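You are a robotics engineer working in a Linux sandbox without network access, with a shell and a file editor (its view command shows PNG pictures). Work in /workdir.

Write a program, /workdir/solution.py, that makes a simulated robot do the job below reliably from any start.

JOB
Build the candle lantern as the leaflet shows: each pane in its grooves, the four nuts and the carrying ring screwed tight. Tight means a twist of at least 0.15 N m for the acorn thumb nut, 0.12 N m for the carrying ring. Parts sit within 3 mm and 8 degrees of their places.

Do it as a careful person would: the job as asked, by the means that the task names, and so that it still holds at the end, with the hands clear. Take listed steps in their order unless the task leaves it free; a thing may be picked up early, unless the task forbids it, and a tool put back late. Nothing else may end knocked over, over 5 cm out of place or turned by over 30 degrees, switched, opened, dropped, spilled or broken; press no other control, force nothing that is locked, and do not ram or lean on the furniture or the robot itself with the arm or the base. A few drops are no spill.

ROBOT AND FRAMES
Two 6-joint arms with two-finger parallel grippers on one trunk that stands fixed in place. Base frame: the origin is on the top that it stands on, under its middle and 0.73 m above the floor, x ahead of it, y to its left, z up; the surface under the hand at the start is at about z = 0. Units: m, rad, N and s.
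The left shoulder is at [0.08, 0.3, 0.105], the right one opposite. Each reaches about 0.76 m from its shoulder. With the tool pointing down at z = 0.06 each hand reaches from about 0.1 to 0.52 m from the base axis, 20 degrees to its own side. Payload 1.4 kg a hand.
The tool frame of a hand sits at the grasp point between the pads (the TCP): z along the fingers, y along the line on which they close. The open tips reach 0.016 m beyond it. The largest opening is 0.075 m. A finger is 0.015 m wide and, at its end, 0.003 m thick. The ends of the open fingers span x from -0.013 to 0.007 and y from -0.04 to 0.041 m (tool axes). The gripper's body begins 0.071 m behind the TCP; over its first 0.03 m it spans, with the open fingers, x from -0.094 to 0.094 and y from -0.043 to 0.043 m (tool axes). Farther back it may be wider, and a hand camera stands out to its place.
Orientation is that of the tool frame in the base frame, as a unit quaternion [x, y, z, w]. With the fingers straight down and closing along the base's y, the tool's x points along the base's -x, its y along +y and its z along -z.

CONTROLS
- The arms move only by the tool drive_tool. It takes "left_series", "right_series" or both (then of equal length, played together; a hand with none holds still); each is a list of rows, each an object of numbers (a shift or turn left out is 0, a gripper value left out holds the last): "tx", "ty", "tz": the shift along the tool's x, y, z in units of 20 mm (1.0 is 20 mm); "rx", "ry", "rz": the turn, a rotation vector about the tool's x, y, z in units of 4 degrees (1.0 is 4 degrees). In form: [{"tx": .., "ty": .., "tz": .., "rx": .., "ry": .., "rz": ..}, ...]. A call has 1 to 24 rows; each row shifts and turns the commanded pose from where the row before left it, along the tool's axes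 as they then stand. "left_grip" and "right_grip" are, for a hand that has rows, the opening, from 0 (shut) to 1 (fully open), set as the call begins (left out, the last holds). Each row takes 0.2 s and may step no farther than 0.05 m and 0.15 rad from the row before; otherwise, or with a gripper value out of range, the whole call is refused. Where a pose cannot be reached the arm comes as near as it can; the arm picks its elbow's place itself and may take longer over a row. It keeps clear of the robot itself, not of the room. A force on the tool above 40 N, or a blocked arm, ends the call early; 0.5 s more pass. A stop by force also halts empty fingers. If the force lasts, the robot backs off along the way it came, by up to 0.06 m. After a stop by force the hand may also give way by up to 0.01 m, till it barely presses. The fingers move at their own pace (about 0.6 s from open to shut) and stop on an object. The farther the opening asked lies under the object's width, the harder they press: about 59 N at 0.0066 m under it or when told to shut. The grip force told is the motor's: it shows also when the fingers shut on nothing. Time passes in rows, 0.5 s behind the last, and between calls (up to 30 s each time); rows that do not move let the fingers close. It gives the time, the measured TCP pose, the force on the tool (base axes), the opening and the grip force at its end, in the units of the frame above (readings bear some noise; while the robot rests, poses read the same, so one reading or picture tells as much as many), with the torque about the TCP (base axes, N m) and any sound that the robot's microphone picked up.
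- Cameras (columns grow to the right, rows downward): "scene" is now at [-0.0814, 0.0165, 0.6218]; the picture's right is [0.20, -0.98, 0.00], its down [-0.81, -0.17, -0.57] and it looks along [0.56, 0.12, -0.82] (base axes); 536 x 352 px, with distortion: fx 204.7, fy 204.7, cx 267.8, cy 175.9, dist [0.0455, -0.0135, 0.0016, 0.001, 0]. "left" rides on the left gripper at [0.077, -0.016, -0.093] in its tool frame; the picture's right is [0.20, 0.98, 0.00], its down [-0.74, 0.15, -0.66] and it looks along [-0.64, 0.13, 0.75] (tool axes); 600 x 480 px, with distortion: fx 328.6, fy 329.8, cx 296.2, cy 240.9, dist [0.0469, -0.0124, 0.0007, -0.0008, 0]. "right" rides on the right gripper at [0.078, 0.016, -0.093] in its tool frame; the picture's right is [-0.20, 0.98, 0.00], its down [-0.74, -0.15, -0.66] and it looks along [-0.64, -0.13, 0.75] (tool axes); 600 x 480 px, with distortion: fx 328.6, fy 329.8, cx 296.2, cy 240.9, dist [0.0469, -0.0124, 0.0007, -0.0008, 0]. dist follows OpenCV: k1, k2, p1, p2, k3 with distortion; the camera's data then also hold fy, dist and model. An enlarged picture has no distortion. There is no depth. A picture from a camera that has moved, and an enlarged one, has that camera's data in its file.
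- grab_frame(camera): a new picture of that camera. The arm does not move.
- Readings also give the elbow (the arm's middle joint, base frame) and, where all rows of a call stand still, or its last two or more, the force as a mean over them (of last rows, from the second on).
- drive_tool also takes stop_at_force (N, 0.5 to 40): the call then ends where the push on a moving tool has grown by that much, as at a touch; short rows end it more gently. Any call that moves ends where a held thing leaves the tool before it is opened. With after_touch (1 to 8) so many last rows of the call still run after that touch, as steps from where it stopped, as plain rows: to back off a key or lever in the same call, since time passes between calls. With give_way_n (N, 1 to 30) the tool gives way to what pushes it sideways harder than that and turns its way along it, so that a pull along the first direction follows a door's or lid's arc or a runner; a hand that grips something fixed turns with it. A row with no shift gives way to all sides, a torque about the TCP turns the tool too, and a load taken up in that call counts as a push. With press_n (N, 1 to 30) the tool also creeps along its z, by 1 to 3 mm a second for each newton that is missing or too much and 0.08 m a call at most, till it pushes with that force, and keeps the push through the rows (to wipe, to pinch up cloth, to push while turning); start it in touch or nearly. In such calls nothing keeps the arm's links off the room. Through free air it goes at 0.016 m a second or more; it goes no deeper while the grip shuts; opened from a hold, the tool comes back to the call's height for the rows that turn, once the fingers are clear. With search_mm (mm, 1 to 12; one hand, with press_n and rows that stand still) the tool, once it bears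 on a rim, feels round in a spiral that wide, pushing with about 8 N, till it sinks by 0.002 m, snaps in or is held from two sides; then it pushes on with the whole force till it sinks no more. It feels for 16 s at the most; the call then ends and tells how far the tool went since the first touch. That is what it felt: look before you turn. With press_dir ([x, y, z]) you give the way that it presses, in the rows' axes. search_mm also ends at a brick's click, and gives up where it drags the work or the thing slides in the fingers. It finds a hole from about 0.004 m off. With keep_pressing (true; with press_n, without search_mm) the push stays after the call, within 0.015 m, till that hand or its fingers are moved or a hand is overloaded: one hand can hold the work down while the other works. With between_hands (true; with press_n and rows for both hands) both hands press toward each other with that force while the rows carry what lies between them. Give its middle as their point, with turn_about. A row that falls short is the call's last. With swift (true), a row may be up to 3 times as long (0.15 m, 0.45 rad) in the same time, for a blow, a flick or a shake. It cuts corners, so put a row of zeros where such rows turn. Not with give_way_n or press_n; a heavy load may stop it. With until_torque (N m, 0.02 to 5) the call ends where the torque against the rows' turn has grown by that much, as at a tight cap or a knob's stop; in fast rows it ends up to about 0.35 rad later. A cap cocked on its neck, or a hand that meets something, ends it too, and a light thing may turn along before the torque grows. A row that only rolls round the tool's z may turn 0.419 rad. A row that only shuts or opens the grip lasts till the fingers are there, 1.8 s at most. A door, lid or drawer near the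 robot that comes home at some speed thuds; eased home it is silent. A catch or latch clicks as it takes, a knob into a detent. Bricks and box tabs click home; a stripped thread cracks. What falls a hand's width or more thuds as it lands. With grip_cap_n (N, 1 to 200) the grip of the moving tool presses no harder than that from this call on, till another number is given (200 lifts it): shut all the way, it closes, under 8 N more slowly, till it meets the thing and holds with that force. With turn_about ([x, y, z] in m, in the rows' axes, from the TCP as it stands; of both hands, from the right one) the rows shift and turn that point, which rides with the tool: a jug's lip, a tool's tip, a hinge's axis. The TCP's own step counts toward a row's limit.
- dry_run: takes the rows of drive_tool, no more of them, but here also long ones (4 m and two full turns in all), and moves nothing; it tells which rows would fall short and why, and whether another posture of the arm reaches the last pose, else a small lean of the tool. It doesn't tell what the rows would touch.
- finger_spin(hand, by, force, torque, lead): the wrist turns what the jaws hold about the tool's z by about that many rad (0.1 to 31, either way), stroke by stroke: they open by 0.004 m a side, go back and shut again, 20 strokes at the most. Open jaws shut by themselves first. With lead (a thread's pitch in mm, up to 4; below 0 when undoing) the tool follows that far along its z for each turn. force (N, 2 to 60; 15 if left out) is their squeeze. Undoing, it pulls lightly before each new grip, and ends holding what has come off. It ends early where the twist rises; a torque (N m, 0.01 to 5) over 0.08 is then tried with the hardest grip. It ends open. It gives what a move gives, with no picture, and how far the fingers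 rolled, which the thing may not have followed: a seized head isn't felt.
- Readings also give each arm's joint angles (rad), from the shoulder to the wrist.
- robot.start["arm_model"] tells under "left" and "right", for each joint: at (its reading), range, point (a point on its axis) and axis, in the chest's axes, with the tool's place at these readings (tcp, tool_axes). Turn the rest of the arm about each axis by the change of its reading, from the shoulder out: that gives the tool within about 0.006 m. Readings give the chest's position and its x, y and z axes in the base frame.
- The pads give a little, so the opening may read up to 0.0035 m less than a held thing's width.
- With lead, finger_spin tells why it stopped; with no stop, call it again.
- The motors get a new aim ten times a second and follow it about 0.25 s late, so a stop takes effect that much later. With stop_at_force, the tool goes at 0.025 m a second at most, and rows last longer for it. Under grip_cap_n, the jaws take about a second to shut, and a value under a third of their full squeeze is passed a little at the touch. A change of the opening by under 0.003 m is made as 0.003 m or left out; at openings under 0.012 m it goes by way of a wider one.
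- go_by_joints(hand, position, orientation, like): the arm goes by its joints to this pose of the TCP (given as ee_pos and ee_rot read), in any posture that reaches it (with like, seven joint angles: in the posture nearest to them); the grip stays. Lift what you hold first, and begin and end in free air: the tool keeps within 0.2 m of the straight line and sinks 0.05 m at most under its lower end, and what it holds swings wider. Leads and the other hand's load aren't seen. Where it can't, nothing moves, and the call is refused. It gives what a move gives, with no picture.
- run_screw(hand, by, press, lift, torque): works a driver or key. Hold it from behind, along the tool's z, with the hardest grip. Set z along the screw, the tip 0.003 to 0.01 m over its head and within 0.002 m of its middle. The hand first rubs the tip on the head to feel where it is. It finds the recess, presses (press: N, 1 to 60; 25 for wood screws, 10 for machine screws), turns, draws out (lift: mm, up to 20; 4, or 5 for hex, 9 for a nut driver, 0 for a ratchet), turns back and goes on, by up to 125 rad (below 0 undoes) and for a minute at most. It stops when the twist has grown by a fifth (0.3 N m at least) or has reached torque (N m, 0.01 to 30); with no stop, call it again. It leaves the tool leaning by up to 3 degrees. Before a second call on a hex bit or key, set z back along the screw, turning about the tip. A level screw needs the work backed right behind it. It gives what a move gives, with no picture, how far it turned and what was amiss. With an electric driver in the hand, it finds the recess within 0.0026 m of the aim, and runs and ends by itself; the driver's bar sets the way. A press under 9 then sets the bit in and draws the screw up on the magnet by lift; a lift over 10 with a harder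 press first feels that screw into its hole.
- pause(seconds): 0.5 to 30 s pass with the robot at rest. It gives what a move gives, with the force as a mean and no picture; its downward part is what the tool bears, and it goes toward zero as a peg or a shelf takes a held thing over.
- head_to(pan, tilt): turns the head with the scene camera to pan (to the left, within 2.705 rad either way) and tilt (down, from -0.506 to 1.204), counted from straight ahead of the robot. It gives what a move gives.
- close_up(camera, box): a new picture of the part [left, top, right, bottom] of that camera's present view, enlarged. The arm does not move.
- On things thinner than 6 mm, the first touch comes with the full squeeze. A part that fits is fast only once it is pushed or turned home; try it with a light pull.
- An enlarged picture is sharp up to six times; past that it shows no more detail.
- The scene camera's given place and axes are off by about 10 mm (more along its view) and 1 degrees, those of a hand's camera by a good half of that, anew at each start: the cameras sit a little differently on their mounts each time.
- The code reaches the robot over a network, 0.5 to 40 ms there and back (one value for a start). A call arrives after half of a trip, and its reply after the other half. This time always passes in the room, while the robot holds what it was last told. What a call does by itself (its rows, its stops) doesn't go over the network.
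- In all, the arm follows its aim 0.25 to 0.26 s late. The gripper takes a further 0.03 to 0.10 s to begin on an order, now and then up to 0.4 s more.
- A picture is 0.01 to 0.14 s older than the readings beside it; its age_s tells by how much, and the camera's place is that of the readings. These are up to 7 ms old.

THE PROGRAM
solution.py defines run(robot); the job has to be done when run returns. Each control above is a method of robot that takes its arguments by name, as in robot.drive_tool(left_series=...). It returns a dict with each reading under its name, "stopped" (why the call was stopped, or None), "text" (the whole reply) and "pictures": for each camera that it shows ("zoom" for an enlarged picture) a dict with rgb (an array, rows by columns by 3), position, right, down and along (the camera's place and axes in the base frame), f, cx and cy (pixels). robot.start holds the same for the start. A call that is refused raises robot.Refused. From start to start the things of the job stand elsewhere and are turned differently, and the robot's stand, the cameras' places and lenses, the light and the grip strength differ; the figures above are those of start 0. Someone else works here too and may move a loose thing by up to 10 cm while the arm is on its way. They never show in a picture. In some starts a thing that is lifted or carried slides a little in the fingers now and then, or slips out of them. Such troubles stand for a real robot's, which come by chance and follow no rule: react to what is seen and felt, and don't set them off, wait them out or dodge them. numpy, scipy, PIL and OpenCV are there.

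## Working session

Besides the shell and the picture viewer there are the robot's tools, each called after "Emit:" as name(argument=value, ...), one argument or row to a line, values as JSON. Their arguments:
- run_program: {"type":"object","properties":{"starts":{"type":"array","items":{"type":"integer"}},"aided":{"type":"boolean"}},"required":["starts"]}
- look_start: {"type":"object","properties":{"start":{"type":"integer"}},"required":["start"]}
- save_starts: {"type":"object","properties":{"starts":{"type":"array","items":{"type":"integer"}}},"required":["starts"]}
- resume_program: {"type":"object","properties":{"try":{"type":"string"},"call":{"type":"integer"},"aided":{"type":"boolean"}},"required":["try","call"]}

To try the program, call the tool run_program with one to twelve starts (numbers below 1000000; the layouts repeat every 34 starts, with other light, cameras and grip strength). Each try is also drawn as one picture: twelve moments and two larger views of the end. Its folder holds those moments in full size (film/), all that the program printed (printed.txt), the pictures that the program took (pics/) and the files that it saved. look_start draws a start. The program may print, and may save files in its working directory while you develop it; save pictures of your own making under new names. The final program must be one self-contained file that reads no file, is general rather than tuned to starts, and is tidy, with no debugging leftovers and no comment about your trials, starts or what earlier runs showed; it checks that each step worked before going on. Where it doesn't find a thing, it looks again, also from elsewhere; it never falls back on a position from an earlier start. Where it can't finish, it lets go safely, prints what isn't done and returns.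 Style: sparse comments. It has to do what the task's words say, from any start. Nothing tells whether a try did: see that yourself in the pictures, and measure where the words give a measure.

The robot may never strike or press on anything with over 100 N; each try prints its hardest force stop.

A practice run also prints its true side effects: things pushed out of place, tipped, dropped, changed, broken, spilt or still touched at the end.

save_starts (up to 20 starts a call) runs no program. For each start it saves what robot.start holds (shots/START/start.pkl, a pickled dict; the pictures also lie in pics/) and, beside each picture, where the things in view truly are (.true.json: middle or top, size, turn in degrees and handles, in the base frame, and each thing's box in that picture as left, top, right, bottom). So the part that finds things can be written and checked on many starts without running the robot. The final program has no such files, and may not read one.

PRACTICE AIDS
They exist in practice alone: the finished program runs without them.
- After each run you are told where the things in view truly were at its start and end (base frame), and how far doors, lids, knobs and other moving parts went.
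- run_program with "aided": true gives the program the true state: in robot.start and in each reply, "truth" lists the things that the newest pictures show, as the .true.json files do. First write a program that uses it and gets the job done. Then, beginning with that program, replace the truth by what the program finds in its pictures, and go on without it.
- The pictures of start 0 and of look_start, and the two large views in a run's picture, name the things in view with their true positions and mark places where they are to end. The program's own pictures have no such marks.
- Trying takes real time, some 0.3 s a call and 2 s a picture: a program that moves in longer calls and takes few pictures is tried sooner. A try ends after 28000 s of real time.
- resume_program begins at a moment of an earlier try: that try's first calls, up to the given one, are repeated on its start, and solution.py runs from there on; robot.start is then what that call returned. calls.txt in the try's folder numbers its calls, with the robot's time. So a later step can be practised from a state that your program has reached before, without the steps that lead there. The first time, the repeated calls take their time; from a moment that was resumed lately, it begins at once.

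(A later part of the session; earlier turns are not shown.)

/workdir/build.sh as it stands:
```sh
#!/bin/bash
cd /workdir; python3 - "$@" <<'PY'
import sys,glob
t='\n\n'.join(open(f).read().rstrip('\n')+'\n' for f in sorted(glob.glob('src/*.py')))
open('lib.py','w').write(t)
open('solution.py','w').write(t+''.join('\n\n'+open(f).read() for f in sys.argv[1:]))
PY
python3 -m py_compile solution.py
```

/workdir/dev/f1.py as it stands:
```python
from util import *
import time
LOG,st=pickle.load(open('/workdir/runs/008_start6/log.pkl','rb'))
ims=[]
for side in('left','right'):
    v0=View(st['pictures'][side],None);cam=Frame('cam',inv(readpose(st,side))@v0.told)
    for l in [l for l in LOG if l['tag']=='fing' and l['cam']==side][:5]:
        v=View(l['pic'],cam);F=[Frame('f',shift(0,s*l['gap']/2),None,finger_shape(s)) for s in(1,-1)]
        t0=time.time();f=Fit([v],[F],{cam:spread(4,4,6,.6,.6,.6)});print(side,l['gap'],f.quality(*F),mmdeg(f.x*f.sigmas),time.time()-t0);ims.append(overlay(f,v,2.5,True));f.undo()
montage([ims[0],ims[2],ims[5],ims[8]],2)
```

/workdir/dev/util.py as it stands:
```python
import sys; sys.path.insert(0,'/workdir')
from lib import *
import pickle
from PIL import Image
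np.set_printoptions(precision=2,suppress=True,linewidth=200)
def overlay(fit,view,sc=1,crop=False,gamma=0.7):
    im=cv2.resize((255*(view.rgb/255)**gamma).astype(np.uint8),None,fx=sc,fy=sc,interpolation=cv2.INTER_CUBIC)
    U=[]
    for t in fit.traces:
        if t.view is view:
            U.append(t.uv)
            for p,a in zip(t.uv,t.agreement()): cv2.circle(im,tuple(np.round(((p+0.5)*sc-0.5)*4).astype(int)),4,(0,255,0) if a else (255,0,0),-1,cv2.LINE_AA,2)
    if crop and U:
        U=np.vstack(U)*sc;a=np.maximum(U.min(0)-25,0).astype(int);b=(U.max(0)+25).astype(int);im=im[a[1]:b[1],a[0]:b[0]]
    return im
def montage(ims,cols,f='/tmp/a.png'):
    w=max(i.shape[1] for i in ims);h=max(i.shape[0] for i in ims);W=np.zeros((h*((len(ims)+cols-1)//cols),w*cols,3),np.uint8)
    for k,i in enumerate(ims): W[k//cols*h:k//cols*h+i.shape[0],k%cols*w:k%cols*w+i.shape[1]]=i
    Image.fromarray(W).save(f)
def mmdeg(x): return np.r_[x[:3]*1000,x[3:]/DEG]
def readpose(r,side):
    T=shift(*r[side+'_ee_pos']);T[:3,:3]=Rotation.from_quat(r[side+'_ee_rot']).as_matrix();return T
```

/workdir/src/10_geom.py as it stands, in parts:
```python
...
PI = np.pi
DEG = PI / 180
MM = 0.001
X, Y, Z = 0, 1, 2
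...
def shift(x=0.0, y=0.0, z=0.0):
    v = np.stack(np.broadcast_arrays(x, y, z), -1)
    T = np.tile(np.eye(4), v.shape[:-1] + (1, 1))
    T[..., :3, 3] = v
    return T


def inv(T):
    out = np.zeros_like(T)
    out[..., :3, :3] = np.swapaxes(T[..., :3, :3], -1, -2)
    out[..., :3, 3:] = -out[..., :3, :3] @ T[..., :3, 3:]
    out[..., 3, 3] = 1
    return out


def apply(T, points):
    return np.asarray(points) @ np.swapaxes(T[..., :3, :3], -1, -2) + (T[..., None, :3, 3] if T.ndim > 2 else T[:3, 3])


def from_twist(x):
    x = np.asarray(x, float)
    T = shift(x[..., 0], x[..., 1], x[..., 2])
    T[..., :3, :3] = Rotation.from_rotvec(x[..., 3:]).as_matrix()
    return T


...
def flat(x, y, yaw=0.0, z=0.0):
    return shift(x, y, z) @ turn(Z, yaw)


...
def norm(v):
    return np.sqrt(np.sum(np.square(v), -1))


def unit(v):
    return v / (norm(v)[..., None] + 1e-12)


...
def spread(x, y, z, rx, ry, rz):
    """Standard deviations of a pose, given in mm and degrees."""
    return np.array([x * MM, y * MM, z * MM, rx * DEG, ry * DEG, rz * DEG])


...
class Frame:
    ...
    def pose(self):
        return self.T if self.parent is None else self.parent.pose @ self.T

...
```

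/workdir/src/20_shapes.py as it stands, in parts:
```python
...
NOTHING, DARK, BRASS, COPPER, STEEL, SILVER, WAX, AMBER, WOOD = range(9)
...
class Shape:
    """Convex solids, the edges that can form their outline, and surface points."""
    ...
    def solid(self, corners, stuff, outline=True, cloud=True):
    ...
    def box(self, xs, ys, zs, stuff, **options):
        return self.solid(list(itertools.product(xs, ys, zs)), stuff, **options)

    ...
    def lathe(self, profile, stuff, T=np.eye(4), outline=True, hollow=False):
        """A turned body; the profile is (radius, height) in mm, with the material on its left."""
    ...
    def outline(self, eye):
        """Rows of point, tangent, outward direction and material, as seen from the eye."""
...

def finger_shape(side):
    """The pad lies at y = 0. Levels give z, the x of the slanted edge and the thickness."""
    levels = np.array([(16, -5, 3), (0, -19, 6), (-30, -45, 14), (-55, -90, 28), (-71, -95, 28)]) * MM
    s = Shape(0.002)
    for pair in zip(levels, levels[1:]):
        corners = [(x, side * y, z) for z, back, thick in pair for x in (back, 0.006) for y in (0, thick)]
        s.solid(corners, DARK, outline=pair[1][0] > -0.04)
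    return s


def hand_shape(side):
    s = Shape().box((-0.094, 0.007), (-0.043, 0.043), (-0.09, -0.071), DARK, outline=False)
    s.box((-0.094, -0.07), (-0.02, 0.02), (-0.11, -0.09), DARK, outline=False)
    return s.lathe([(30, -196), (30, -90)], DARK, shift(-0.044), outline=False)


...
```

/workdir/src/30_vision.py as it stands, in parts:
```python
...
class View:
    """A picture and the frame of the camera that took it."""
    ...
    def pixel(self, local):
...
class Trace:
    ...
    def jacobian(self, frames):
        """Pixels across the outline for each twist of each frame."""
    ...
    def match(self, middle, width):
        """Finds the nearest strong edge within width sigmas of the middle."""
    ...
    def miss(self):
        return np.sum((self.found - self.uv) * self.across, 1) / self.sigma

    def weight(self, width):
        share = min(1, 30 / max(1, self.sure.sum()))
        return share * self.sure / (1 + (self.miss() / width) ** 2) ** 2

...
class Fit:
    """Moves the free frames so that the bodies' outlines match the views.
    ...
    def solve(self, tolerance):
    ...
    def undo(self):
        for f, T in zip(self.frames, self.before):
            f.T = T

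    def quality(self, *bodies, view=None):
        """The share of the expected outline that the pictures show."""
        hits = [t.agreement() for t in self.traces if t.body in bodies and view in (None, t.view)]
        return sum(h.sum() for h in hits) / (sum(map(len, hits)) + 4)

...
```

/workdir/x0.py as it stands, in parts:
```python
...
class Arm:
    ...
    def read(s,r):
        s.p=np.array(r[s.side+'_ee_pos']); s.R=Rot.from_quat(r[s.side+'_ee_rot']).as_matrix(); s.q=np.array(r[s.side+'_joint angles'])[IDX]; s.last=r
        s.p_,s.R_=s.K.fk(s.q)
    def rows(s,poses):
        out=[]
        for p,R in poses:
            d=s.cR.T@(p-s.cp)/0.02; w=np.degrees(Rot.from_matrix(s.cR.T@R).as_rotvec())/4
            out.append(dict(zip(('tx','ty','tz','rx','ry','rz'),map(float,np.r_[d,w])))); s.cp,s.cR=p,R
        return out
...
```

```bash
cd /workdir/dev; cat > f2.py <<'EOF'
from util import *
from scipy.optimize import least_squares
from scipy.sparse import lil_matrix
LOG,st=pickle.load(open('/workdir/runs/008_start6/log.pkl','rb'))
D=[];M=[]
for side in('left','right'):
    v0=View(st['pictures'][side],None);M.append(inv(readpose(st,side))@v0.told)
    for l in [l for l in LOG if l['tag']=='fing' and l['cam']==side][:5]: D.append([len(M)-1,View(l['pic'],None),l['gap']])
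for s in range(20):
    st=pickle.load(open(f'/workdir/shots/{s}/start.pkl','rb'))
    for side in('left','right'):
        v=View(st['pictures'][side],None);M.append(inv(readpose(st,side))@v.told);D.append([len(M)-1,v,st[side+'_finger_gap']])
print([d[2] for d in D[:12]])
ZS=np.array([16,14,8,0,-8,-14,-22,-32,-44.])
def levels(p):
    p=p[:4*len(ZS)].reshape(-1,4);return p   # z, front, back, thick
p0=np.c_[ZS,6+0*ZS,np.interp(-ZS,[-16,0,30,55],[-5,-19,-45,-90]),np.interp(-ZS,[-16,0,30,55],[3,6,14,28])].ravel();p0=np.r_[p0,0]
def shape(p,side):
    L=levels(p)*MM;s=Shape(0.0015)
    for pair in zip(L,L[1:]): s.solid([(x,side*(y+p[-1]*MM),z) for z,fr,back,th in pair for x in(back,fr) for y in(0,th)],DARK,cloud=False)
    return s
SG=spread(4,4,6,.6,.6,.6)
p=p0.copy();X=np.zeros((len(M),6));n=len(p)
def sd(p,x,d,F):
    L=levels(p)*MM;out=[]
    for side,pts in zip((1,-1),F):
        C=np.array([[(xx,side*(y+p[-1]*MM+d[2]/2),z) for xx in(back,fr) for y in(0,th)] for z,fr,back,th in L])
        uv=d[1].pixel(apply(inv(M[d[0]]@from_twist(x*SG)),C));r=np.full(len(pts),1e3)
        for k in range(len(L)-1):
            h=cv2.convexHull(uv[k:k+2].reshape(-1,2).astype(np.float32),returnPoints=False)[:,0];P=uv[k:k+2].reshape(-1,2)[h]
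            e=unit(np.roll(P,-1,0)-P);nn=np.c_[e[:,1],-e[:,0]];nn*=np.sign(np.sum((P-P.mean(0))*nn,1))[:,None]
            dd=pts@nn.T-np.sum(P*nn,1)
            # inside: only count edges that are true outline
            lev=h//4;cut=(lev==np.roll(lev,-1))&~((k==0)&(lev==0))
            inner=dd[:,~cut].max(1) if (~cut).any() else dd.max(1)
            r=np.minimum(r,np.where(dd.max(1)<0,inner,np.where((dd[:,cut].max(1,initial=-1)>0),np.maximum(inner,dd.max(1)),inner)))
        out.append(r)
    return np.concatenate(out)
for it in range(5):
    S=[shape(p,1),shape(p,-1)];FF=[];Q=[]
    for d in D:
        cam=Frame('c',M[d[0]]@from_twist(X[d[0]]*SG));d[1].frame=cam
        F=[Frame('f',shift(0,s*d[2]/2),None,sh) for s,sh in zip((1,-1),S)]
        f=Fit([d[1]],[F],{cam:SG*(1 if it==0 else 0.1)},search=it==0);Q.append(f.quality(*F))
        if it==0:X[d[0]]=f.x
        pts=[]
        for b in F:
            t=[t for t in f.traces if t.body is b][0];t.match(0,10 if it<3 else 4);pts.append(t.found[t.sure>0.6])
        FF.append(pts);d[3:]=[f]
    def prior(p):
        L=levels(p);dd=(p-p0)[:-1].reshape(-1,4)
        return np.r_[dd[1:,0]*3,dd[0,0]/1,dd[:,1]/1,np.diff(dd[:,1])*3,dd[:,2]/3,dd[:,3]/3,p[-1]/0.5]
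    for k in range(4):
        A=np.zeros((n+X.size,)*2);b=np.zeros(n+X.size);RR=[]
        for d,F in zip(D,FF):
            x=X[d[0]];r=sd(p,x,d,F);RR.append(r)
            J=np.column_stack([(sd(p+0.02*e,x,d,F)-r)/0.02 for e in np.eye(n)]+[(sd(p,x+0.01*e,d,F)-r)/0.01 for e in np.eye(6)])
            w=1/(1+(r/(2 if it<2 else 0.7))**2)/0.6**2*(abs(J).max(1)<60);i=np.r_[np.arange(n),n+6*d[0]+np.arange(6)]
            A[np.ix_(i,i)]+=J.T*w@J;b[i]-=J.T*w@r
        r=prior(p);J=np.column_stack([(prior(p+e)-r) for e in np.eye(n)]);A[:n,:n]+=J.T@J;b[:n]-=J.T@r
        A[n:,n:]+=np.eye(X.size);b[n:]-=X.ravel();s=np.linalg.solve(A+0.5*np.eye(len(b)),b);p+=s[:n];X+=s[n:].reshape(-1,6)
    print(it,np.mean(Q),np.median(abs(np.concatenate(RR))),mmdeg(X.mean(0)*SG),mmdeg(X.std(0)*SG),flush=True)
print(levels(p),p[-1]);print(mmdeg(X[0]*SG),mmdeg(X[1]*SG))
montage([overlay(D[k][3],D[k][1],2.5,True) for k in(0,2,5,8)],2)
EOF
time python3 f2.py
```

```text
[0.0749, 0.0499, 0.025, 0.0081, 0.0, 0.0749, 0.0499, 0.025, 0.0081, 0.0, 0.075, 0.075]
0 0.37944028282543896 0.3288372771867216 [-0.73 -0.15  2.71  0.41 -0.08 -0.  ] [3.43 3.16 5.62 0.79 0.65 0.72]
1 0.4934066862782373 0.27995701514259963 [-0.88 -0.37  3.83  1.36 -0.02 -0.05] [3.22 3.11 5.63 0.9  0.47 0.71]
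2 0.5289138765666518 0.23133087742203884 [-1.1  -1.71  6.22  1.27  0.06 -0.11] [3.25 3.09 5.68 0.9  0.47 0.77]
3 0.5366028066752434 0.19806940840091158 [-1.14 -3.08  7.84  0.9   0.08 -0.12] [3.31 3.1  5.7  0.85 0.53 0.8 ]
4 0.5424480487112049 0.19679716731845076 [-1.19 -3.49  8.1   0.8   0.09 -0.13] [3.29 3.08 5.72 0.81 0.52 0.82]
[[ 28.96   3.5   -7.88   2.46]
 [ 14.62   4.79 -20.76   3.9 ]
 [  8.23   5.09 -25.14   4.69]
 [ -0.45   5.44 -30.88   5.83]
 [ -7.2    6.83 -35.35   6.57]
 [-13.9    7.21 -39.8    8.92]
 [-22.25   7.64 -45.54  11.79]
 [-33.97   8.4  -52.52  15.73]
 [-45.83   7.57 -65.42  20.96]] 1.0221141593804095
[ 1.19  4.18  8.82  2.26 -1.23 -1.27] [-1.72  0.6   2.25  1.86  0.81  0.08]
real	1m12.173s
user	1m11.115s
sys	0m0.419s
```

```bash
cd /workdir/dev; python3 - <<'EOF'
s=open('f2.py').read()
a=s.index('def sd(');
s=s[:a]+'''
def coords(p,P,side):
    L=levels(p);x,y,z=P.T/MM;y=y*side-p[-1]
    u=np.interp(-z,-L[:,0],np.arange(len(L)));g=lambda c:np.interp(u,np.arange(len(L)),L[:,c])
    return u,(x-g(2))/(g(1)-g(2)),y/g(3)
def pts(p,c,side):
    L=levels(p);u,a,b=c;g=lambda k:np.interp(u,np.arange(len(L)),L[:,k])
    return np.c_[g(2)+a*(g(1)-g(2)),side*(b*g(3)+p[-1]),g(0)]*MM
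def prior(p):
    dd=(p-p0)[:-1].reshape(-1,4)
    return np.r_[dd[1:,0]*10,dd[0,0]/.5,dd[:,1]/1,np.diff(dd[:,1])*5,dd[:,2]/5,dd[:,3]/3,np.diff(dd[:,2])/1.5,p[-1]/0.5]
for it in range(14):
    S=[shape(p,1),shape(p,-1)];Q=[];A=np.zeros((n+X.size,)*2);b=np.zeros(n+X.size);RR=[]
    for d in D:
        cam=Frame('c',M[d[0]]@from_twist(X[d[0]]*SG));d[1].frame=cam
        F=[Frame('f',shift(0,s*d[2]/2),None,sh) for s,sh in zip((1,-1),S)]
        f=Fit([d[1]],[F],{cam:SG*(1 if it==0 else 1e-4)},search=it==0);Q.append(f.quality(*F));d[3:]=[f]
        if it==0:X[d[0]]=f.x;continue
        for t in f.traces:
            side=1 if t.body is F[0] else -1;t.match(0,14 if it<6 else 4);c=coords(p,t.rows[:,:3],side);P0=pts(p,c,side)
            J=np.column_stack([np.sum((pts(p+e,c,side)-P0)*t.slope,1) for e in np.eye(n)]+[t.jacobian([cam])*SG])/t.sigma[:,None]
            r=t.miss();w=t.sure/(1+(r/(10 if it<4 else 4 if it<8 else 2))**2)**2;i=np.r_[np.arange(n),n+6*d[0]+np.arange(6)];RR.append(r)
            A[np.ix_(i,i)]+=J.T*w@J;b[i]+=J.T*w@r
    if it==0: continue
    r=prior(p);J=np.column_stack([(prior(p+e)-r) for e in np.eye(n)]);A[:n,:n]+=J.T@J;b[:n]-=J.T@r
    A[n:,n:]+=np.eye(X.size);b[n:]-=X.ravel();s=np.linalg.solve(A,b);p+=s[:n];X+=s[n:].reshape(-1,6)
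    print(it,round(np.mean(Q),2),np.median(abs(np.concatenate(RR))).round(2),mmdeg(X.mean(0)*SG),mmdeg(X.std(0)*SG),flush=True)
print(levels(p),p[-1]);print(mmdeg(X[0]*SG),mmdeg(X[1]*SG));print(np.array(Q))
montage([overlay(D[k][3],D[k][1],2.5,True) for k in(0,2,5,8)],2)
'''
open('f2.py','w').write(s)
EOF
time python3 f2.py
```

```text
[0.0749, 0.0499, 0.025, 0.0081, 0.0, 0.0749, 0.0499, 0.025, 0.0081, 0.0, 0.075, 0.075]
1 0.33 3.26 [-1.24  1.59 -0.01  0.82  0.13  0.01] [3.36 3.64 5.49 0.88 0.74 0.51]
2 0.43 2.41 [-1.47  1.89 -0.46  0.81  0.23 -0.06] [3.81 3.88 5.49 1.09 1.11 0.62]
3 0.44 2.34 [-1.64  2.31 -0.85  0.87  0.29 -0.1 ] [4.39 4.07 5.47 1.23 1.45 0.72]
4 0.44 2.33 [-1.66  2.46 -0.83  0.85  0.3  -0.11] [4.43 4.06 5.51 1.23 1.45 0.7 ]
5 0.45 2.23 [-1.65  2.6  -0.9   0.83  0.29 -0.12] [4.48 4.04 5.53 1.22 1.47 0.69]
6 0.45 1.5 [-1.6   2.58 -0.91  0.76  0.27 -0.12] [4.45 4.   5.56 1.2  1.46 0.67]
7 0.46 1.46 [-1.54  2.63 -0.97  0.73  0.25 -0.12] [4.45 3.95 5.58 1.18 1.47 0.67]
8 0.47 1.4 [-1.44  2.62 -0.8   0.72  0.21 -0.11] [4.27 3.91 5.59 1.12 1.4  0.63]
9 0.46 1.35 [-1.35  2.65 -0.78  0.71  0.17 -0.1 ] [4.11 3.86 5.6  1.06 1.33 0.61]
10 0.46 1.35 [-1.27  2.67 -0.74  0.7   0.14 -0.09] [4.02 3.82 5.6  1.01 1.28 0.59]
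11 0.45 1.34 [-1.2   2.73 -0.73  0.7   0.11 -0.08] [3.96 3.79 5.6  0.97 1.24 0.59]
12 0.45 1.33 [-1.15  2.81 -0.7   0.69  0.09 -0.07] [3.93 3.75 5.59 0.93 1.21 0.59]
13 0.43 1.38 [-1.14  2.81 -0.71  0.68  0.09 -0.07] [3.98 3.73 5.59 0.9  1.21 0.59]
[[ 10.38   7.89  -0.06   2.26]
 [ 13.94   7.06  -1.93   2.74]
 [  8.92   6.38  -6.64   4.01]
 [  0.66   6.38 -14.33   5.42]
 [ -7.46   6.27 -20.55   6.86]
 [-13.46   6.22 -24.83   8.04]
 [-21.73   6.21 -31.17  11.34]
 [-32.99   6.02 -39.08  16.1 ]
 [-45.6    5.41 -72.88  21.92]] -0.5466848883511741
[ 1.58  9.56  5.18  2.99 -1.19  0.06] [-0.07  9.8  -3.12  4.33 -0.3  -1.12]
[0.27 0.32 0.39 0.35 0.35 0.19 0.35 0.36 0.3  0.28 0.46 0.53 0.45 0.45 0.5  0.46 0.44 0.51 0.46 0.44 0.39 0.44 0.46 0.49 0.5  0.53 0.38 0.49 0.53 0.48 0.52 0.5  0.48 0.5  0.42 0.48 0.22 0.48 0.55
 0.48 0.48 0.43 0.45 0.44 0.44 0.5  0.44 0.51 0.53 0.26]
real	0m20.783s
user	0m20.520s
sys	0m0.252s
```

View /tmp/a.png

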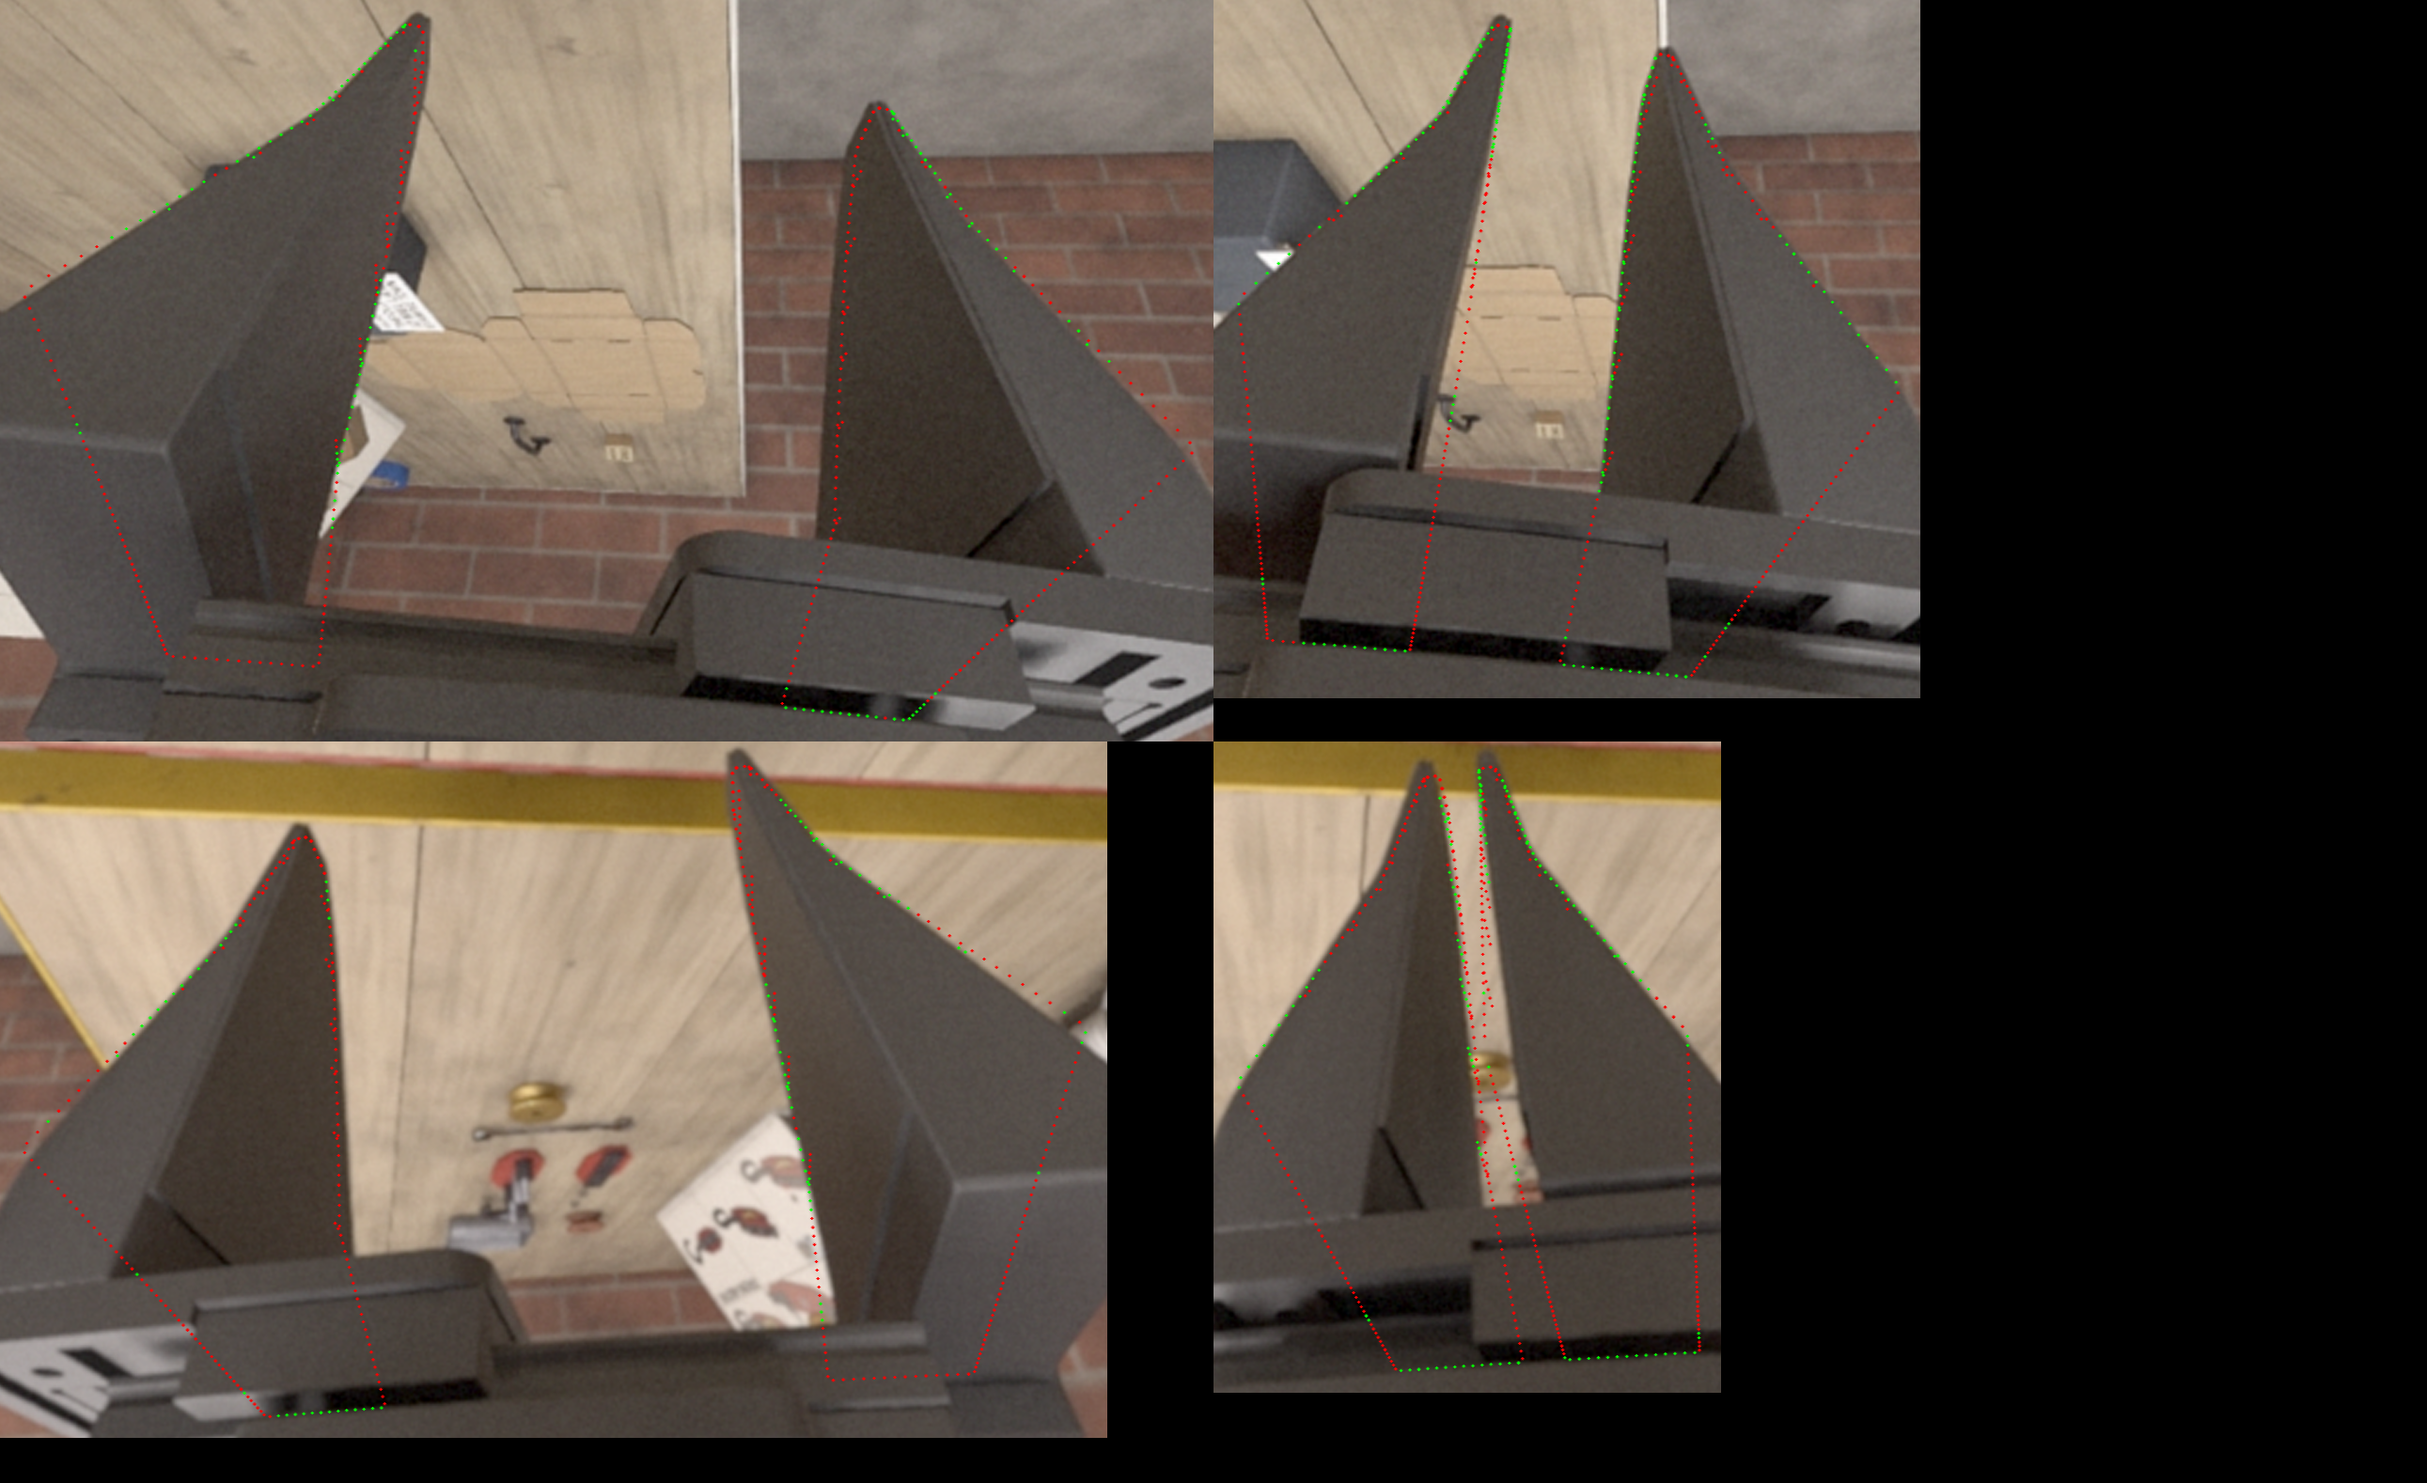

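```bash
cd /workdir/dev; python3 - <<'EOF'
s=open('f2.py').read()
s=s.replace("ZS=np.array([16,14,8,0,-8,-14,-22,-32,-44.])","ZS=np.array([16,14,6,-4,-12,-24.])")
s=s.replace("np.interp(-ZS,[-16,0,30,55],[3,6,14,28])","np.interp(-ZS,[-16,-14,12,30,55],[2,3,7,14,28])")
s=s.replace("DARK,cloud=False)\n    return s","DARK,cloud=False)\n    e=s.edges;s.edges=e[((abs(e[:,5])>0.3)|(e[:,2]>L[0,0]-1e-4))&(e[:,2]>L[-1,0]+1e-3)]\n    return s")
s=s.replace("dd[1:,0]*10,dd[0,0]/.5","dd[1:,0]*100,dd[0,0]/.02").replace("p[-1]/0.5","p[-1]/0.3").replace("range(14)","range(18)").replace("montage([overlay(D[k][3],D[k][1],2.5,True) for k in(0,2,5,8)],2)","montage([overlay(D[k][3],D[k][1],2.5,True) for k in(0,2,5,8,14,17)],2)")
open('f2.py','w').write(s)
EOF
time python3 f2.py | tail -14
```

```text
13 0.85 0.32 [-0.79  1.29 -0.82  0.11 -0.03 -0.05] [3.31 3.2  6.36 0.43 0.78 0.49]
14 0.85 0.32 [-0.79  1.28 -0.82  0.1  -0.03 -0.04] [3.3  3.2  6.36 0.43 0.77 0.49]
15 0.85 0.32 [-0.79  1.26 -0.83  0.1  -0.03 -0.04] [3.29 3.19 6.36 0.43 0.76 0.48]
16 0.85 0.32 [-0.79  1.26 -0.84  0.1  -0.03 -0.04] [3.29 3.2  6.36 0.43 0.75 0.48]
17 0.85 0.31 [-0.79  1.26 -0.85  0.1  -0.03 -0.04] [3.29 3.2  6.37 0.43 0.75 0.48]
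[[ 16.01   4.84  -5.65   2.2 ]
 [ 14.     5.75  -7.76   2.44]
 [  6.     5.94 -15.16   3.72]
 [ -4.     6.25 -22.72   5.26]
 [-12.     6.6  -27.76   6.31]
 [-24.     7.54 -36.06   9.91]] 0.4972286181530384
[  5.13   7.75 -13.14  -0.08  -2.72  -0.95] [-1.53  2.95 -6.38 -0.06  0.62 -0.09]
[0.14 0.12 0.07 0.66 0.32 0.97 0.95 0.95 0.88 0.12 0.83 0.96 0.97 0.92 0.95 0.97 0.97 0.96 0.95 0.92 0.87 0.97 0.95 0.97 0.96 0.97 0.83 0.97 0.95 0.97 0.97 0.95 0.94 0.97 0.97 0.95 0.5  0.97 0.97
 0.97 0.97 0.9  0.96 0.97 0.96 0.97 0.86 0.93 0.93 0.96]
real	0m14.320s
user	0m14.004s
sys	0m0.202s
```

```bash
cd /workdir/dev; python3 - <<'EOF'
s=open('f2.py').read()
s=s.replace("p=p0.copy();","p0=np.r_[16,4.84,-5.65,2.2,14,5.75,-7.76,2.44,6,5.94,-15.16,3.72,-4,6.,-22.72,5.26,-12,6.,-27.76,6.31,-24,6,-36.06,9.91,0.4];p=p0.copy();D=[d for d in D if d[2]>0.001];")
s=s.replace("dd[:,1]/1,np.diff(dd[:,1])*5","dd[:,1]/.3,np.diff(dd[:,1])*20")
s=s.replace("if it==0:X[d[0]]=f.x;continue","if it==0:\n            print(d[0],d[2],round(Q[-1],2),mmdeg(f.x*SG)) if d[0]<2 or Q[-1]<.85 else 0\n            if d[2]>.07: X[d[0]]=f.x\n            continue")
s=s.replace("14 if it<6 else 4","4").replace("10 if it<4 else 4 if it<8 else 2","3 if it<8 else 2").replace("(0,2,5,8,14,17)","(0,2,4,7,34,17)")
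open('f2.py','w').write(s)
EOF
time python3 f2.py | awk 'NR<16||NR>26'
```

```text
[0.0749, 0.0499, 0.025, 0.0081, 0.0, 0.0749, 0.0499, 0.025, 0.0081, 0.0, 0.075, 0.075]
0 0.0749 0.88 [ 0.98  8.06  0.56  0.98 -1.   -1.04]
0 0.0499 0.94 [-0.46  2.17 -0.08  0.91  0.16 -0.01]
0 0.025 0.96 [-0.14  3.7  -0.77  1.5  -0.02  0.34]
0 0.0081 0.93 [-0.17  3.87 -1.43  1.51 -0.01  0.53]
1 0.0749 0.95 [-1.05  4.59 -5.92  0.64  0.43  0.02]
1 0.0499 0.96 [ 0.23  1.92  0.09  0.81 -0.09 -0.1 ]
1 0.025 0.97 [-0.83  2.89 -1.31  0.99  0.4  -0.49]
1 0.0081 0.92 [-0.57  3.26 -2.1   1.08  0.29 -0.78]
2 0.075 0.81 [ 5.18  4.32  4.31  0.63 -0.37 -0.31]
12 0.0749 0.82 [-1.85  0.7   0.91  1.03 -0.5  -0.06]
18 0.0749 0.77 [-1.01  0.38 -7.57  0.8  -0.36 -0.75]
33 0.075 0.85 [2.04 1.33 1.68 1.37 0.59 0.9 ]
38 0.075 0.83 [ 1.99  2.78  1.26  1.28  0.27 -0.52]
1 0.9 0.44 [-0.98  1.69 -0.14  0.25  0.02 -0.05] [3.11 3.3  6.46 0.38 0.58 0.5 ]
13 0.94 0.3 [-1.    1.39 -0.09  0.19  0.03 -0.04] [3.02 3.26 6.46 0.4  0.46 0.44]
14 0.94 0.31 [-1.    1.39 -0.09  0.19  0.03 -0.04] [3.03 3.26 6.46 0.4  0.46 0.44]
15 0.94 0.3 [-1.    1.38 -0.08  0.19  0.03 -0.04] [3.02 3.26 6.46 0.4  0.46 0.44]
16 0.94 0.3 [-1.    1.38 -0.09  0.19  0.03 -0.04] [3.02 3.26 6.46 0.4  0.46 0.44]
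17 0.94 0.3 [-1.    1.38 -0.09  0.19  0.03 -0.04] [3.02 3.26 6.46 0.4  0.46 0.44]
[[ 16.01   4.77  -5.66   2.16]
 [ 14.     5.69  -7.8    2.42]
 [  6.     5.85 -15.25   3.74]
 [ -4.     5.98 -22.84   5.4 ]
 [-12.     6.15 -27.95   6.63]
 [-24.     6.29 -36.41  11.16]] 0.45572975052107406
[ 0.48  7.11  0.3   0.55 -0.83 -0.85] [-1.11  2.49 -6.08 -0.25  0.46 -0.19]
[0.91 0.92 0.95 0.9  0.96 0.92 0.96 0.9  0.83 0.96 0.97 0.93 0.94 0.97 0.97 0.96 0.93 0.92 0.87 0.96 0.95 0.96 0.95 0.97 0.82 0.97 0.95 0.97 0.97 0.95 0.93 0.97 0.97 0.95 0.95 0.97 0.96 0.97 0.96
 0.89 0.96 0.97 0.94 0.97 0.86 0.92 0.92 0.96]
real	0m13.053s
user	0m12.793s
sys	0m0.252s
```

```bash
cd /workdir; python3 - <<'EOF'
s=open('src/20_shapes.py').read()
a=s.index('def finger_shape');b=s.index('def hand_shape')
s=s[:a]+'''def finger_shape(side):
    """The pad lies at y = 0. Each level gives z, the x of the two edges and the thickness."""
    levels = np.array([(16, 4.8, -5.7, 2.2), (14, 5.7, -7.8, 2.4), (6, 5.9, -15.2, 3.7), (-12, 6.1, -28.5, 6.6),
                       (-24, 6.3, -36.4, 11.1), (-55, 6.3, -90, 28), (-71, 6.3, -95, 28)]) * MM
    s = Shape(0.0015)
    for pair in zip(levels, levels[1:]):
        s.solid([(x, side * (y + 0.00045), z) for z, *xs, thick in pair for x in xs for y in (0, thick)], DARK)
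    z, lengthwise = s.edges[:, 2], abs(s.edges[:, 5]) > 0.3
    s.edges = s.edges[(lengthwise | (z > 0.0159)) & (z > -0.023)]
    return s


'''+s[b:]
open('src/20_shapes.py','w').write(s)
EOF
./build.sh; cd dev; python3 f1.py; cd ..; python3 - <<'EOF'
import pickle
for d in('007_start6','006_start6','008_start6'):
    L,st=pickle.load(open(f'runs/{d}/log.pkl','rb'));print(d,[(i,l['tag'],l['cam']) for i,l in enumerate(L) if l['tag']!='cal'], len(L))
EOF
```

```text
left 0.0749 0.9253731343283582 [ 0.02  6.77  0.49  0.42 -0.64 -0.95] 0.01753711700439453
left 0.0499 0.9253731343283582 [ 0.39  7.23  0.35  0.6  -0.8  -0.87] 0.017152786254882812
left 0.025 0.943089430894309 [ 0.72  7.56  0.09  0.71 -0.95 -0.55] 0.015831947326660156
left 0.0081 0.8536585365853658 [ 0.43  7.35  0.35  0.63 -0.81 -0.39] 0.015391826629638672
left 0.0 0.8571428571428571 [ -0.07   7.94 -14.36   0.7   -0.66  -0.6 ] 0.012840509414672852
right 0.0749 0.9701492537313433 [-0.39  2.66 -5.83 -0.11  0.18  0.01] 0.016509294509887695
right 0.0499 0.9253731343283582 [-1.06  2.89 -5.86 -0.04  0.44 -0.22] 0.01647472381591797
right 0.025 0.943089430894309 [-1.63  2.95 -6.45 -0.12  0.69 -0.58] 0.015926122665405273
right 0.0081 0.8780487804878049 [-1.31  3.04 -6.58 -0.13  0.56 -0.72] 0.016403675079345703
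right 0.0 0.8571428571428571 [  0.21   3.33 -21.27   0.27  -0.13  -0.03] 0.013227462768554688
007_start6 [(0, 'nut', 'left'), (1, 'nutz', 'left'), (2, 'socket', 'left'), (3, 'socketz', 'left'), (4, 'candle', 'left'), (5, 'candlez', 'left'), (6, 'roof', 'left'), (7, 'roofz', 'left'), (8, 'base', 'left'), (9, 'basez', 'left'), (10, 'tip', 'left'), (11, 'tipz', 'left'), (12, 'g', 'scene'), (13, 'gz', 'scene'), (14, 'g', 'scene'), (15, 'gz', 'scene'), (16, 'g', 'scene'), (17, 'gz', 'scene'), (18, 'ring', 'right'), (19, 'ringz', 'right')] 20
006_start6 [(6, 'zoom', 'right'), (13, 'zoom', 'right'), (20, 'zoom', 'right'), (27, 'zoom', 'right'), (34, 'zoom', 'right'), (41, 'zoom', 'right'), (48, 'zoom', 'left'), (55, 'zoom', 'left'), (62, 'zoom', 'left'), (69, 'zoom', 'left'), (70, '', 'scene'), (71, '', 'scene')] 72
008_start6 [(0, 'fing', 'right'), (1, 'fing', 'right'), (2, 'fing', 'right'), (3, 'fing', 'right'), (4, 'fing', 'right'), (5, 'fing', 'right'), (6, 'fing', 'left'), (7, 'fing', 'left'), (8, 'fing', 'left'), (9, 'fing', 'left'), (10, 'fing', 'left'), (11, 'fing', 'left'), (12, 'g', 'scene'), (13, 'gz', 'scene'), (14, 'g', 'scene'), (15, 'gz', 'scene'), (16, 'g', 'scene'), (17, 'gz', 'scene'), (18, 'g', 'scene'), (19, 'gz', 'scene'), (20, 'g', 'scene'), (21, 'gz', 'scene'), (22, 'g', 'scene'), (23, 'gz', 'scene')] 24
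```

```bash
cd /workdir/dev; cat > b1.py <<'EOF'
from util import *
L,st=pickle.load(open('/workdir/runs/006_start6/log.pkl','rb'));L2,_=pickle.load(open('/workdir/runs/007_start6/log.pkl','rb'))
g=lambda p:(255*(p['rgb']/255)**0.55).astype(np.uint8)
montage([g(L[i]['pic']) for i in(6,20,48)]+[g(L2[i]['pic']) for i in(8,9,19)],3)
EOF
python3 b1.py
```

```text
(no output)
```

View /tmp/a.png

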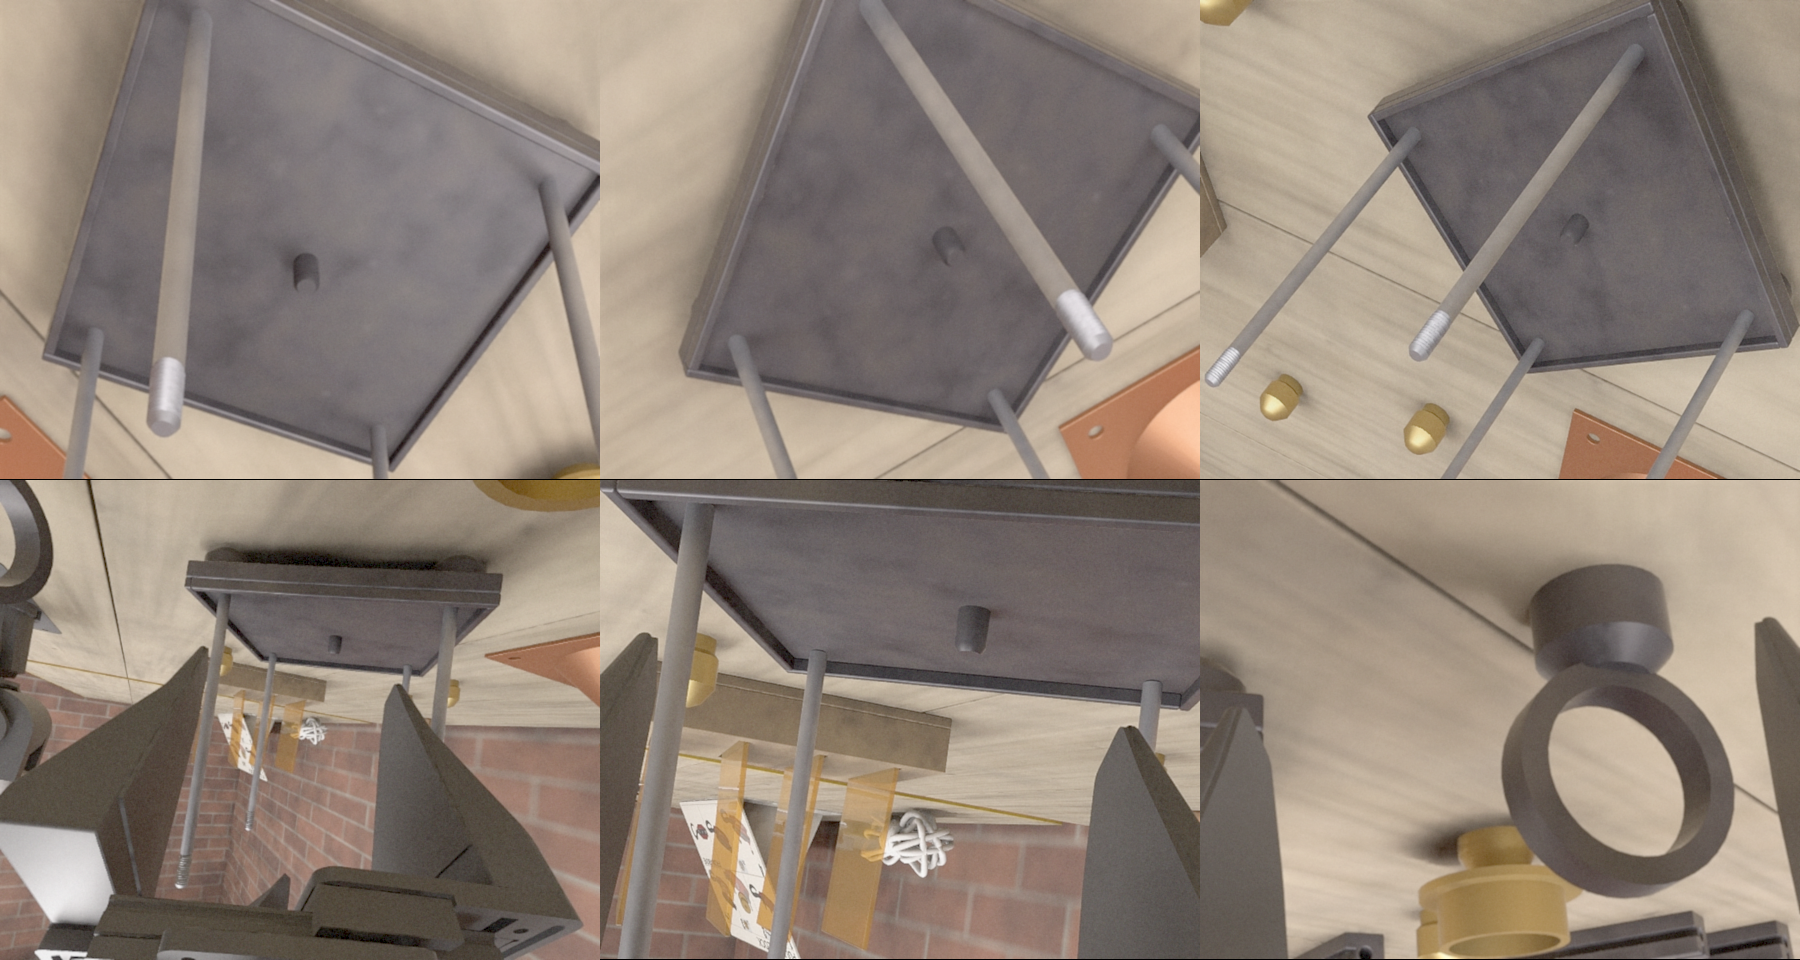

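```bash
cd /workdir/dev; cat >> util.py <<'EOF'
from scipy.spatial import cKDTree
def refine(build,p0,sig,cases,its=6,width=4,names=None,prior=None):
    """cases: list of (views, bodies(to get shape), free dict, others). params in mm."""
    p=np.array(p0,float);n=len(p);sig=np.array(sig,float)
    for it in range(its):
        S=build(p);SP=[build(p+0.03*e) for e in np.eye(n)];A=np.diag(1/sig**2);b=-(p-p0)/sig**2;Q=[];fits=[]
        for views,bodies,free,others in cases:
            for o in bodies:o.shape=S
            f=Fit(views,[bodies],free,others,search=it==0);q=f.quality(*bodies);Q.append(q);fits.append(f)
            if q<0.4: f.undo();continue
            m=len(f.x);AA=np.zeros((n+m,n+m));bb=np.zeros(n+m);AA[n:,n:]=np.eye(m)
            for t in f.traces:
                T=t.body.pose;eye=apply(inv(T),t.view.frame.pose[:3,3]);t.match(0,width if it<its/2 else 3);cols=[]
                for s in SP:
                    o=s.outline(eye);k=cKDTree(o[:,:6]*[1,1,1,.002,.002,.002]).query(t.rows[:,:6]*[1,1,1,.002,.002,.002])[1]
                    cols.append(np.sum(((o[k,:3]-t.rows[:,:3])@T[:3,:3].T)*t.slope,1)/0.03)
                C=np.column_stack(cols);ok=abs(C).max(1)<2.5*MM*norm(t.slope)
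                J=np.c_[C,t.jacobian(f.frames)*f.sigmas]/t.sigma[:,None];w=t.weight(width if it<its/2 else 2)*ok
                AA+=J.T*w@J;bb+=J.T*w@t.miss()
            K=AA[:n,n:]@np.linalg.inv(AA[n:,n:]);A+=AA[:n,:n]-K@AA[n:,:n];b+=bb[:n]-K@bb[n:]
        p+=np.linalg.solve(A,b);print(it,np.round(np.median(Q),2),np.round(np.min(Q),2),p,flush=True)
    print('sd',np.sqrt(np.diag(np.linalg.inv(A))))
    return p,fits
EOF
cat > b2.py <<'EOF'
from util import *
cases=[]
def build(p):
    at,z0,z1,r,r2,ch=p
    s = Shape(0.005).box((-0.066, 0.066), (-0.066, 0.066), (z0*MM, z1*MM), DARK,cloud=False)
    for k in range(4):
        T=flat(0,0,k*PI/2)@shift(-at*MM,-at*MM)
        s.spacing = 0.008;s.lathe([(r, 18), (r, 144)], STEEL, T)
        s.spacing = 0.002;s.lathe([(r2, 144), (r2, 157-ch), (r2-ch, 157), (0, 157)], SILVER, T)
    return s
for d in('006_start6','006_start1'):
    L,st=pickle.load(open(f'/workdir/runs/{d}/log.pkl','rb'));out,_=pickle.load(open(f'/workdir/runs/{d}/poses.pkl','rb'))
    tr=[t for l in L for t in(l['truth'] or []) if 'base' in t['name']][0]
    for o in out:
        if o['tag']!='cal' or o['Q']<0.6: continue
        l=[l for l in L if l['tag']=='cal' and l['cam']==o['cam'] and np.allclose(l['q'],o['q'])][0]
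        cam=Frame('c',o['Ttrue']);v=View(l['pic'],cam);b=Frame('base',flat(*tr['centre'][:2],tr['yaw']*DEG))
        T=inv(readpose({'a_ee_pos':l['p'],'a_ee_rot':Rotation.from_matrix(l['R']).as_quat()},'a'))@v.told
        oth=[Frame('f',inv(T)@shift(0,s*l['gap']/2),cam,finger_shape(s)) for s in(1,-1)] if len(cases)==0 else [Frame('f',inv(T)@shift(0,s*l['gap']/2),cam,o_.shape) for s,o_ in zip((1,-1),cases[0][3])]
        cases.append(([v],[b],{cam:spread(3,3,3,1,1,1)},oth))
print(len(cases),tr)
p,fits=refine(build,[52.2,10.8,22.8,2.8,2.8,1.1],[1,2,2,1,1,.5],cases,6)
montage([overlay(fits[k],cases[k][0][0],2,True) for k in(3,17,40,70)],2)
EOF
time python3 b2.py
```

```text
118 {'name': 'lantern base', 'centre': [0.298, 0.041, 0.079], 'size': [0.132, 0.132, 0.157], 'yaw': -86.0, 'tilt': 0, 'foot_top_z': [0.0, 0.157]}
0 0.89 0.75 [52.33 10.4  22.17  2.72  2.74  1.27]
1 0.9 0.76 [52.37 10.08 21.85  2.7   2.71  1.4 ]
2 0.9 0.76 [52.39  9.86 21.68  2.7   2.69  1.49]
3 0.9 0.75 [52.39  9.86 21.65  2.71  2.75  1.52]
4 0.9 0.75 [52.39  9.85 21.63  2.71  2.8   1.54]
5 0.9 0.76 [52.39  9.83 21.6   2.71  2.82  1.55]
sd [0.03 0.23 0.16 0.01 0.03 0.18]
real	0m27.945s
user	0m26.959s
sys	0m0.508s
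```

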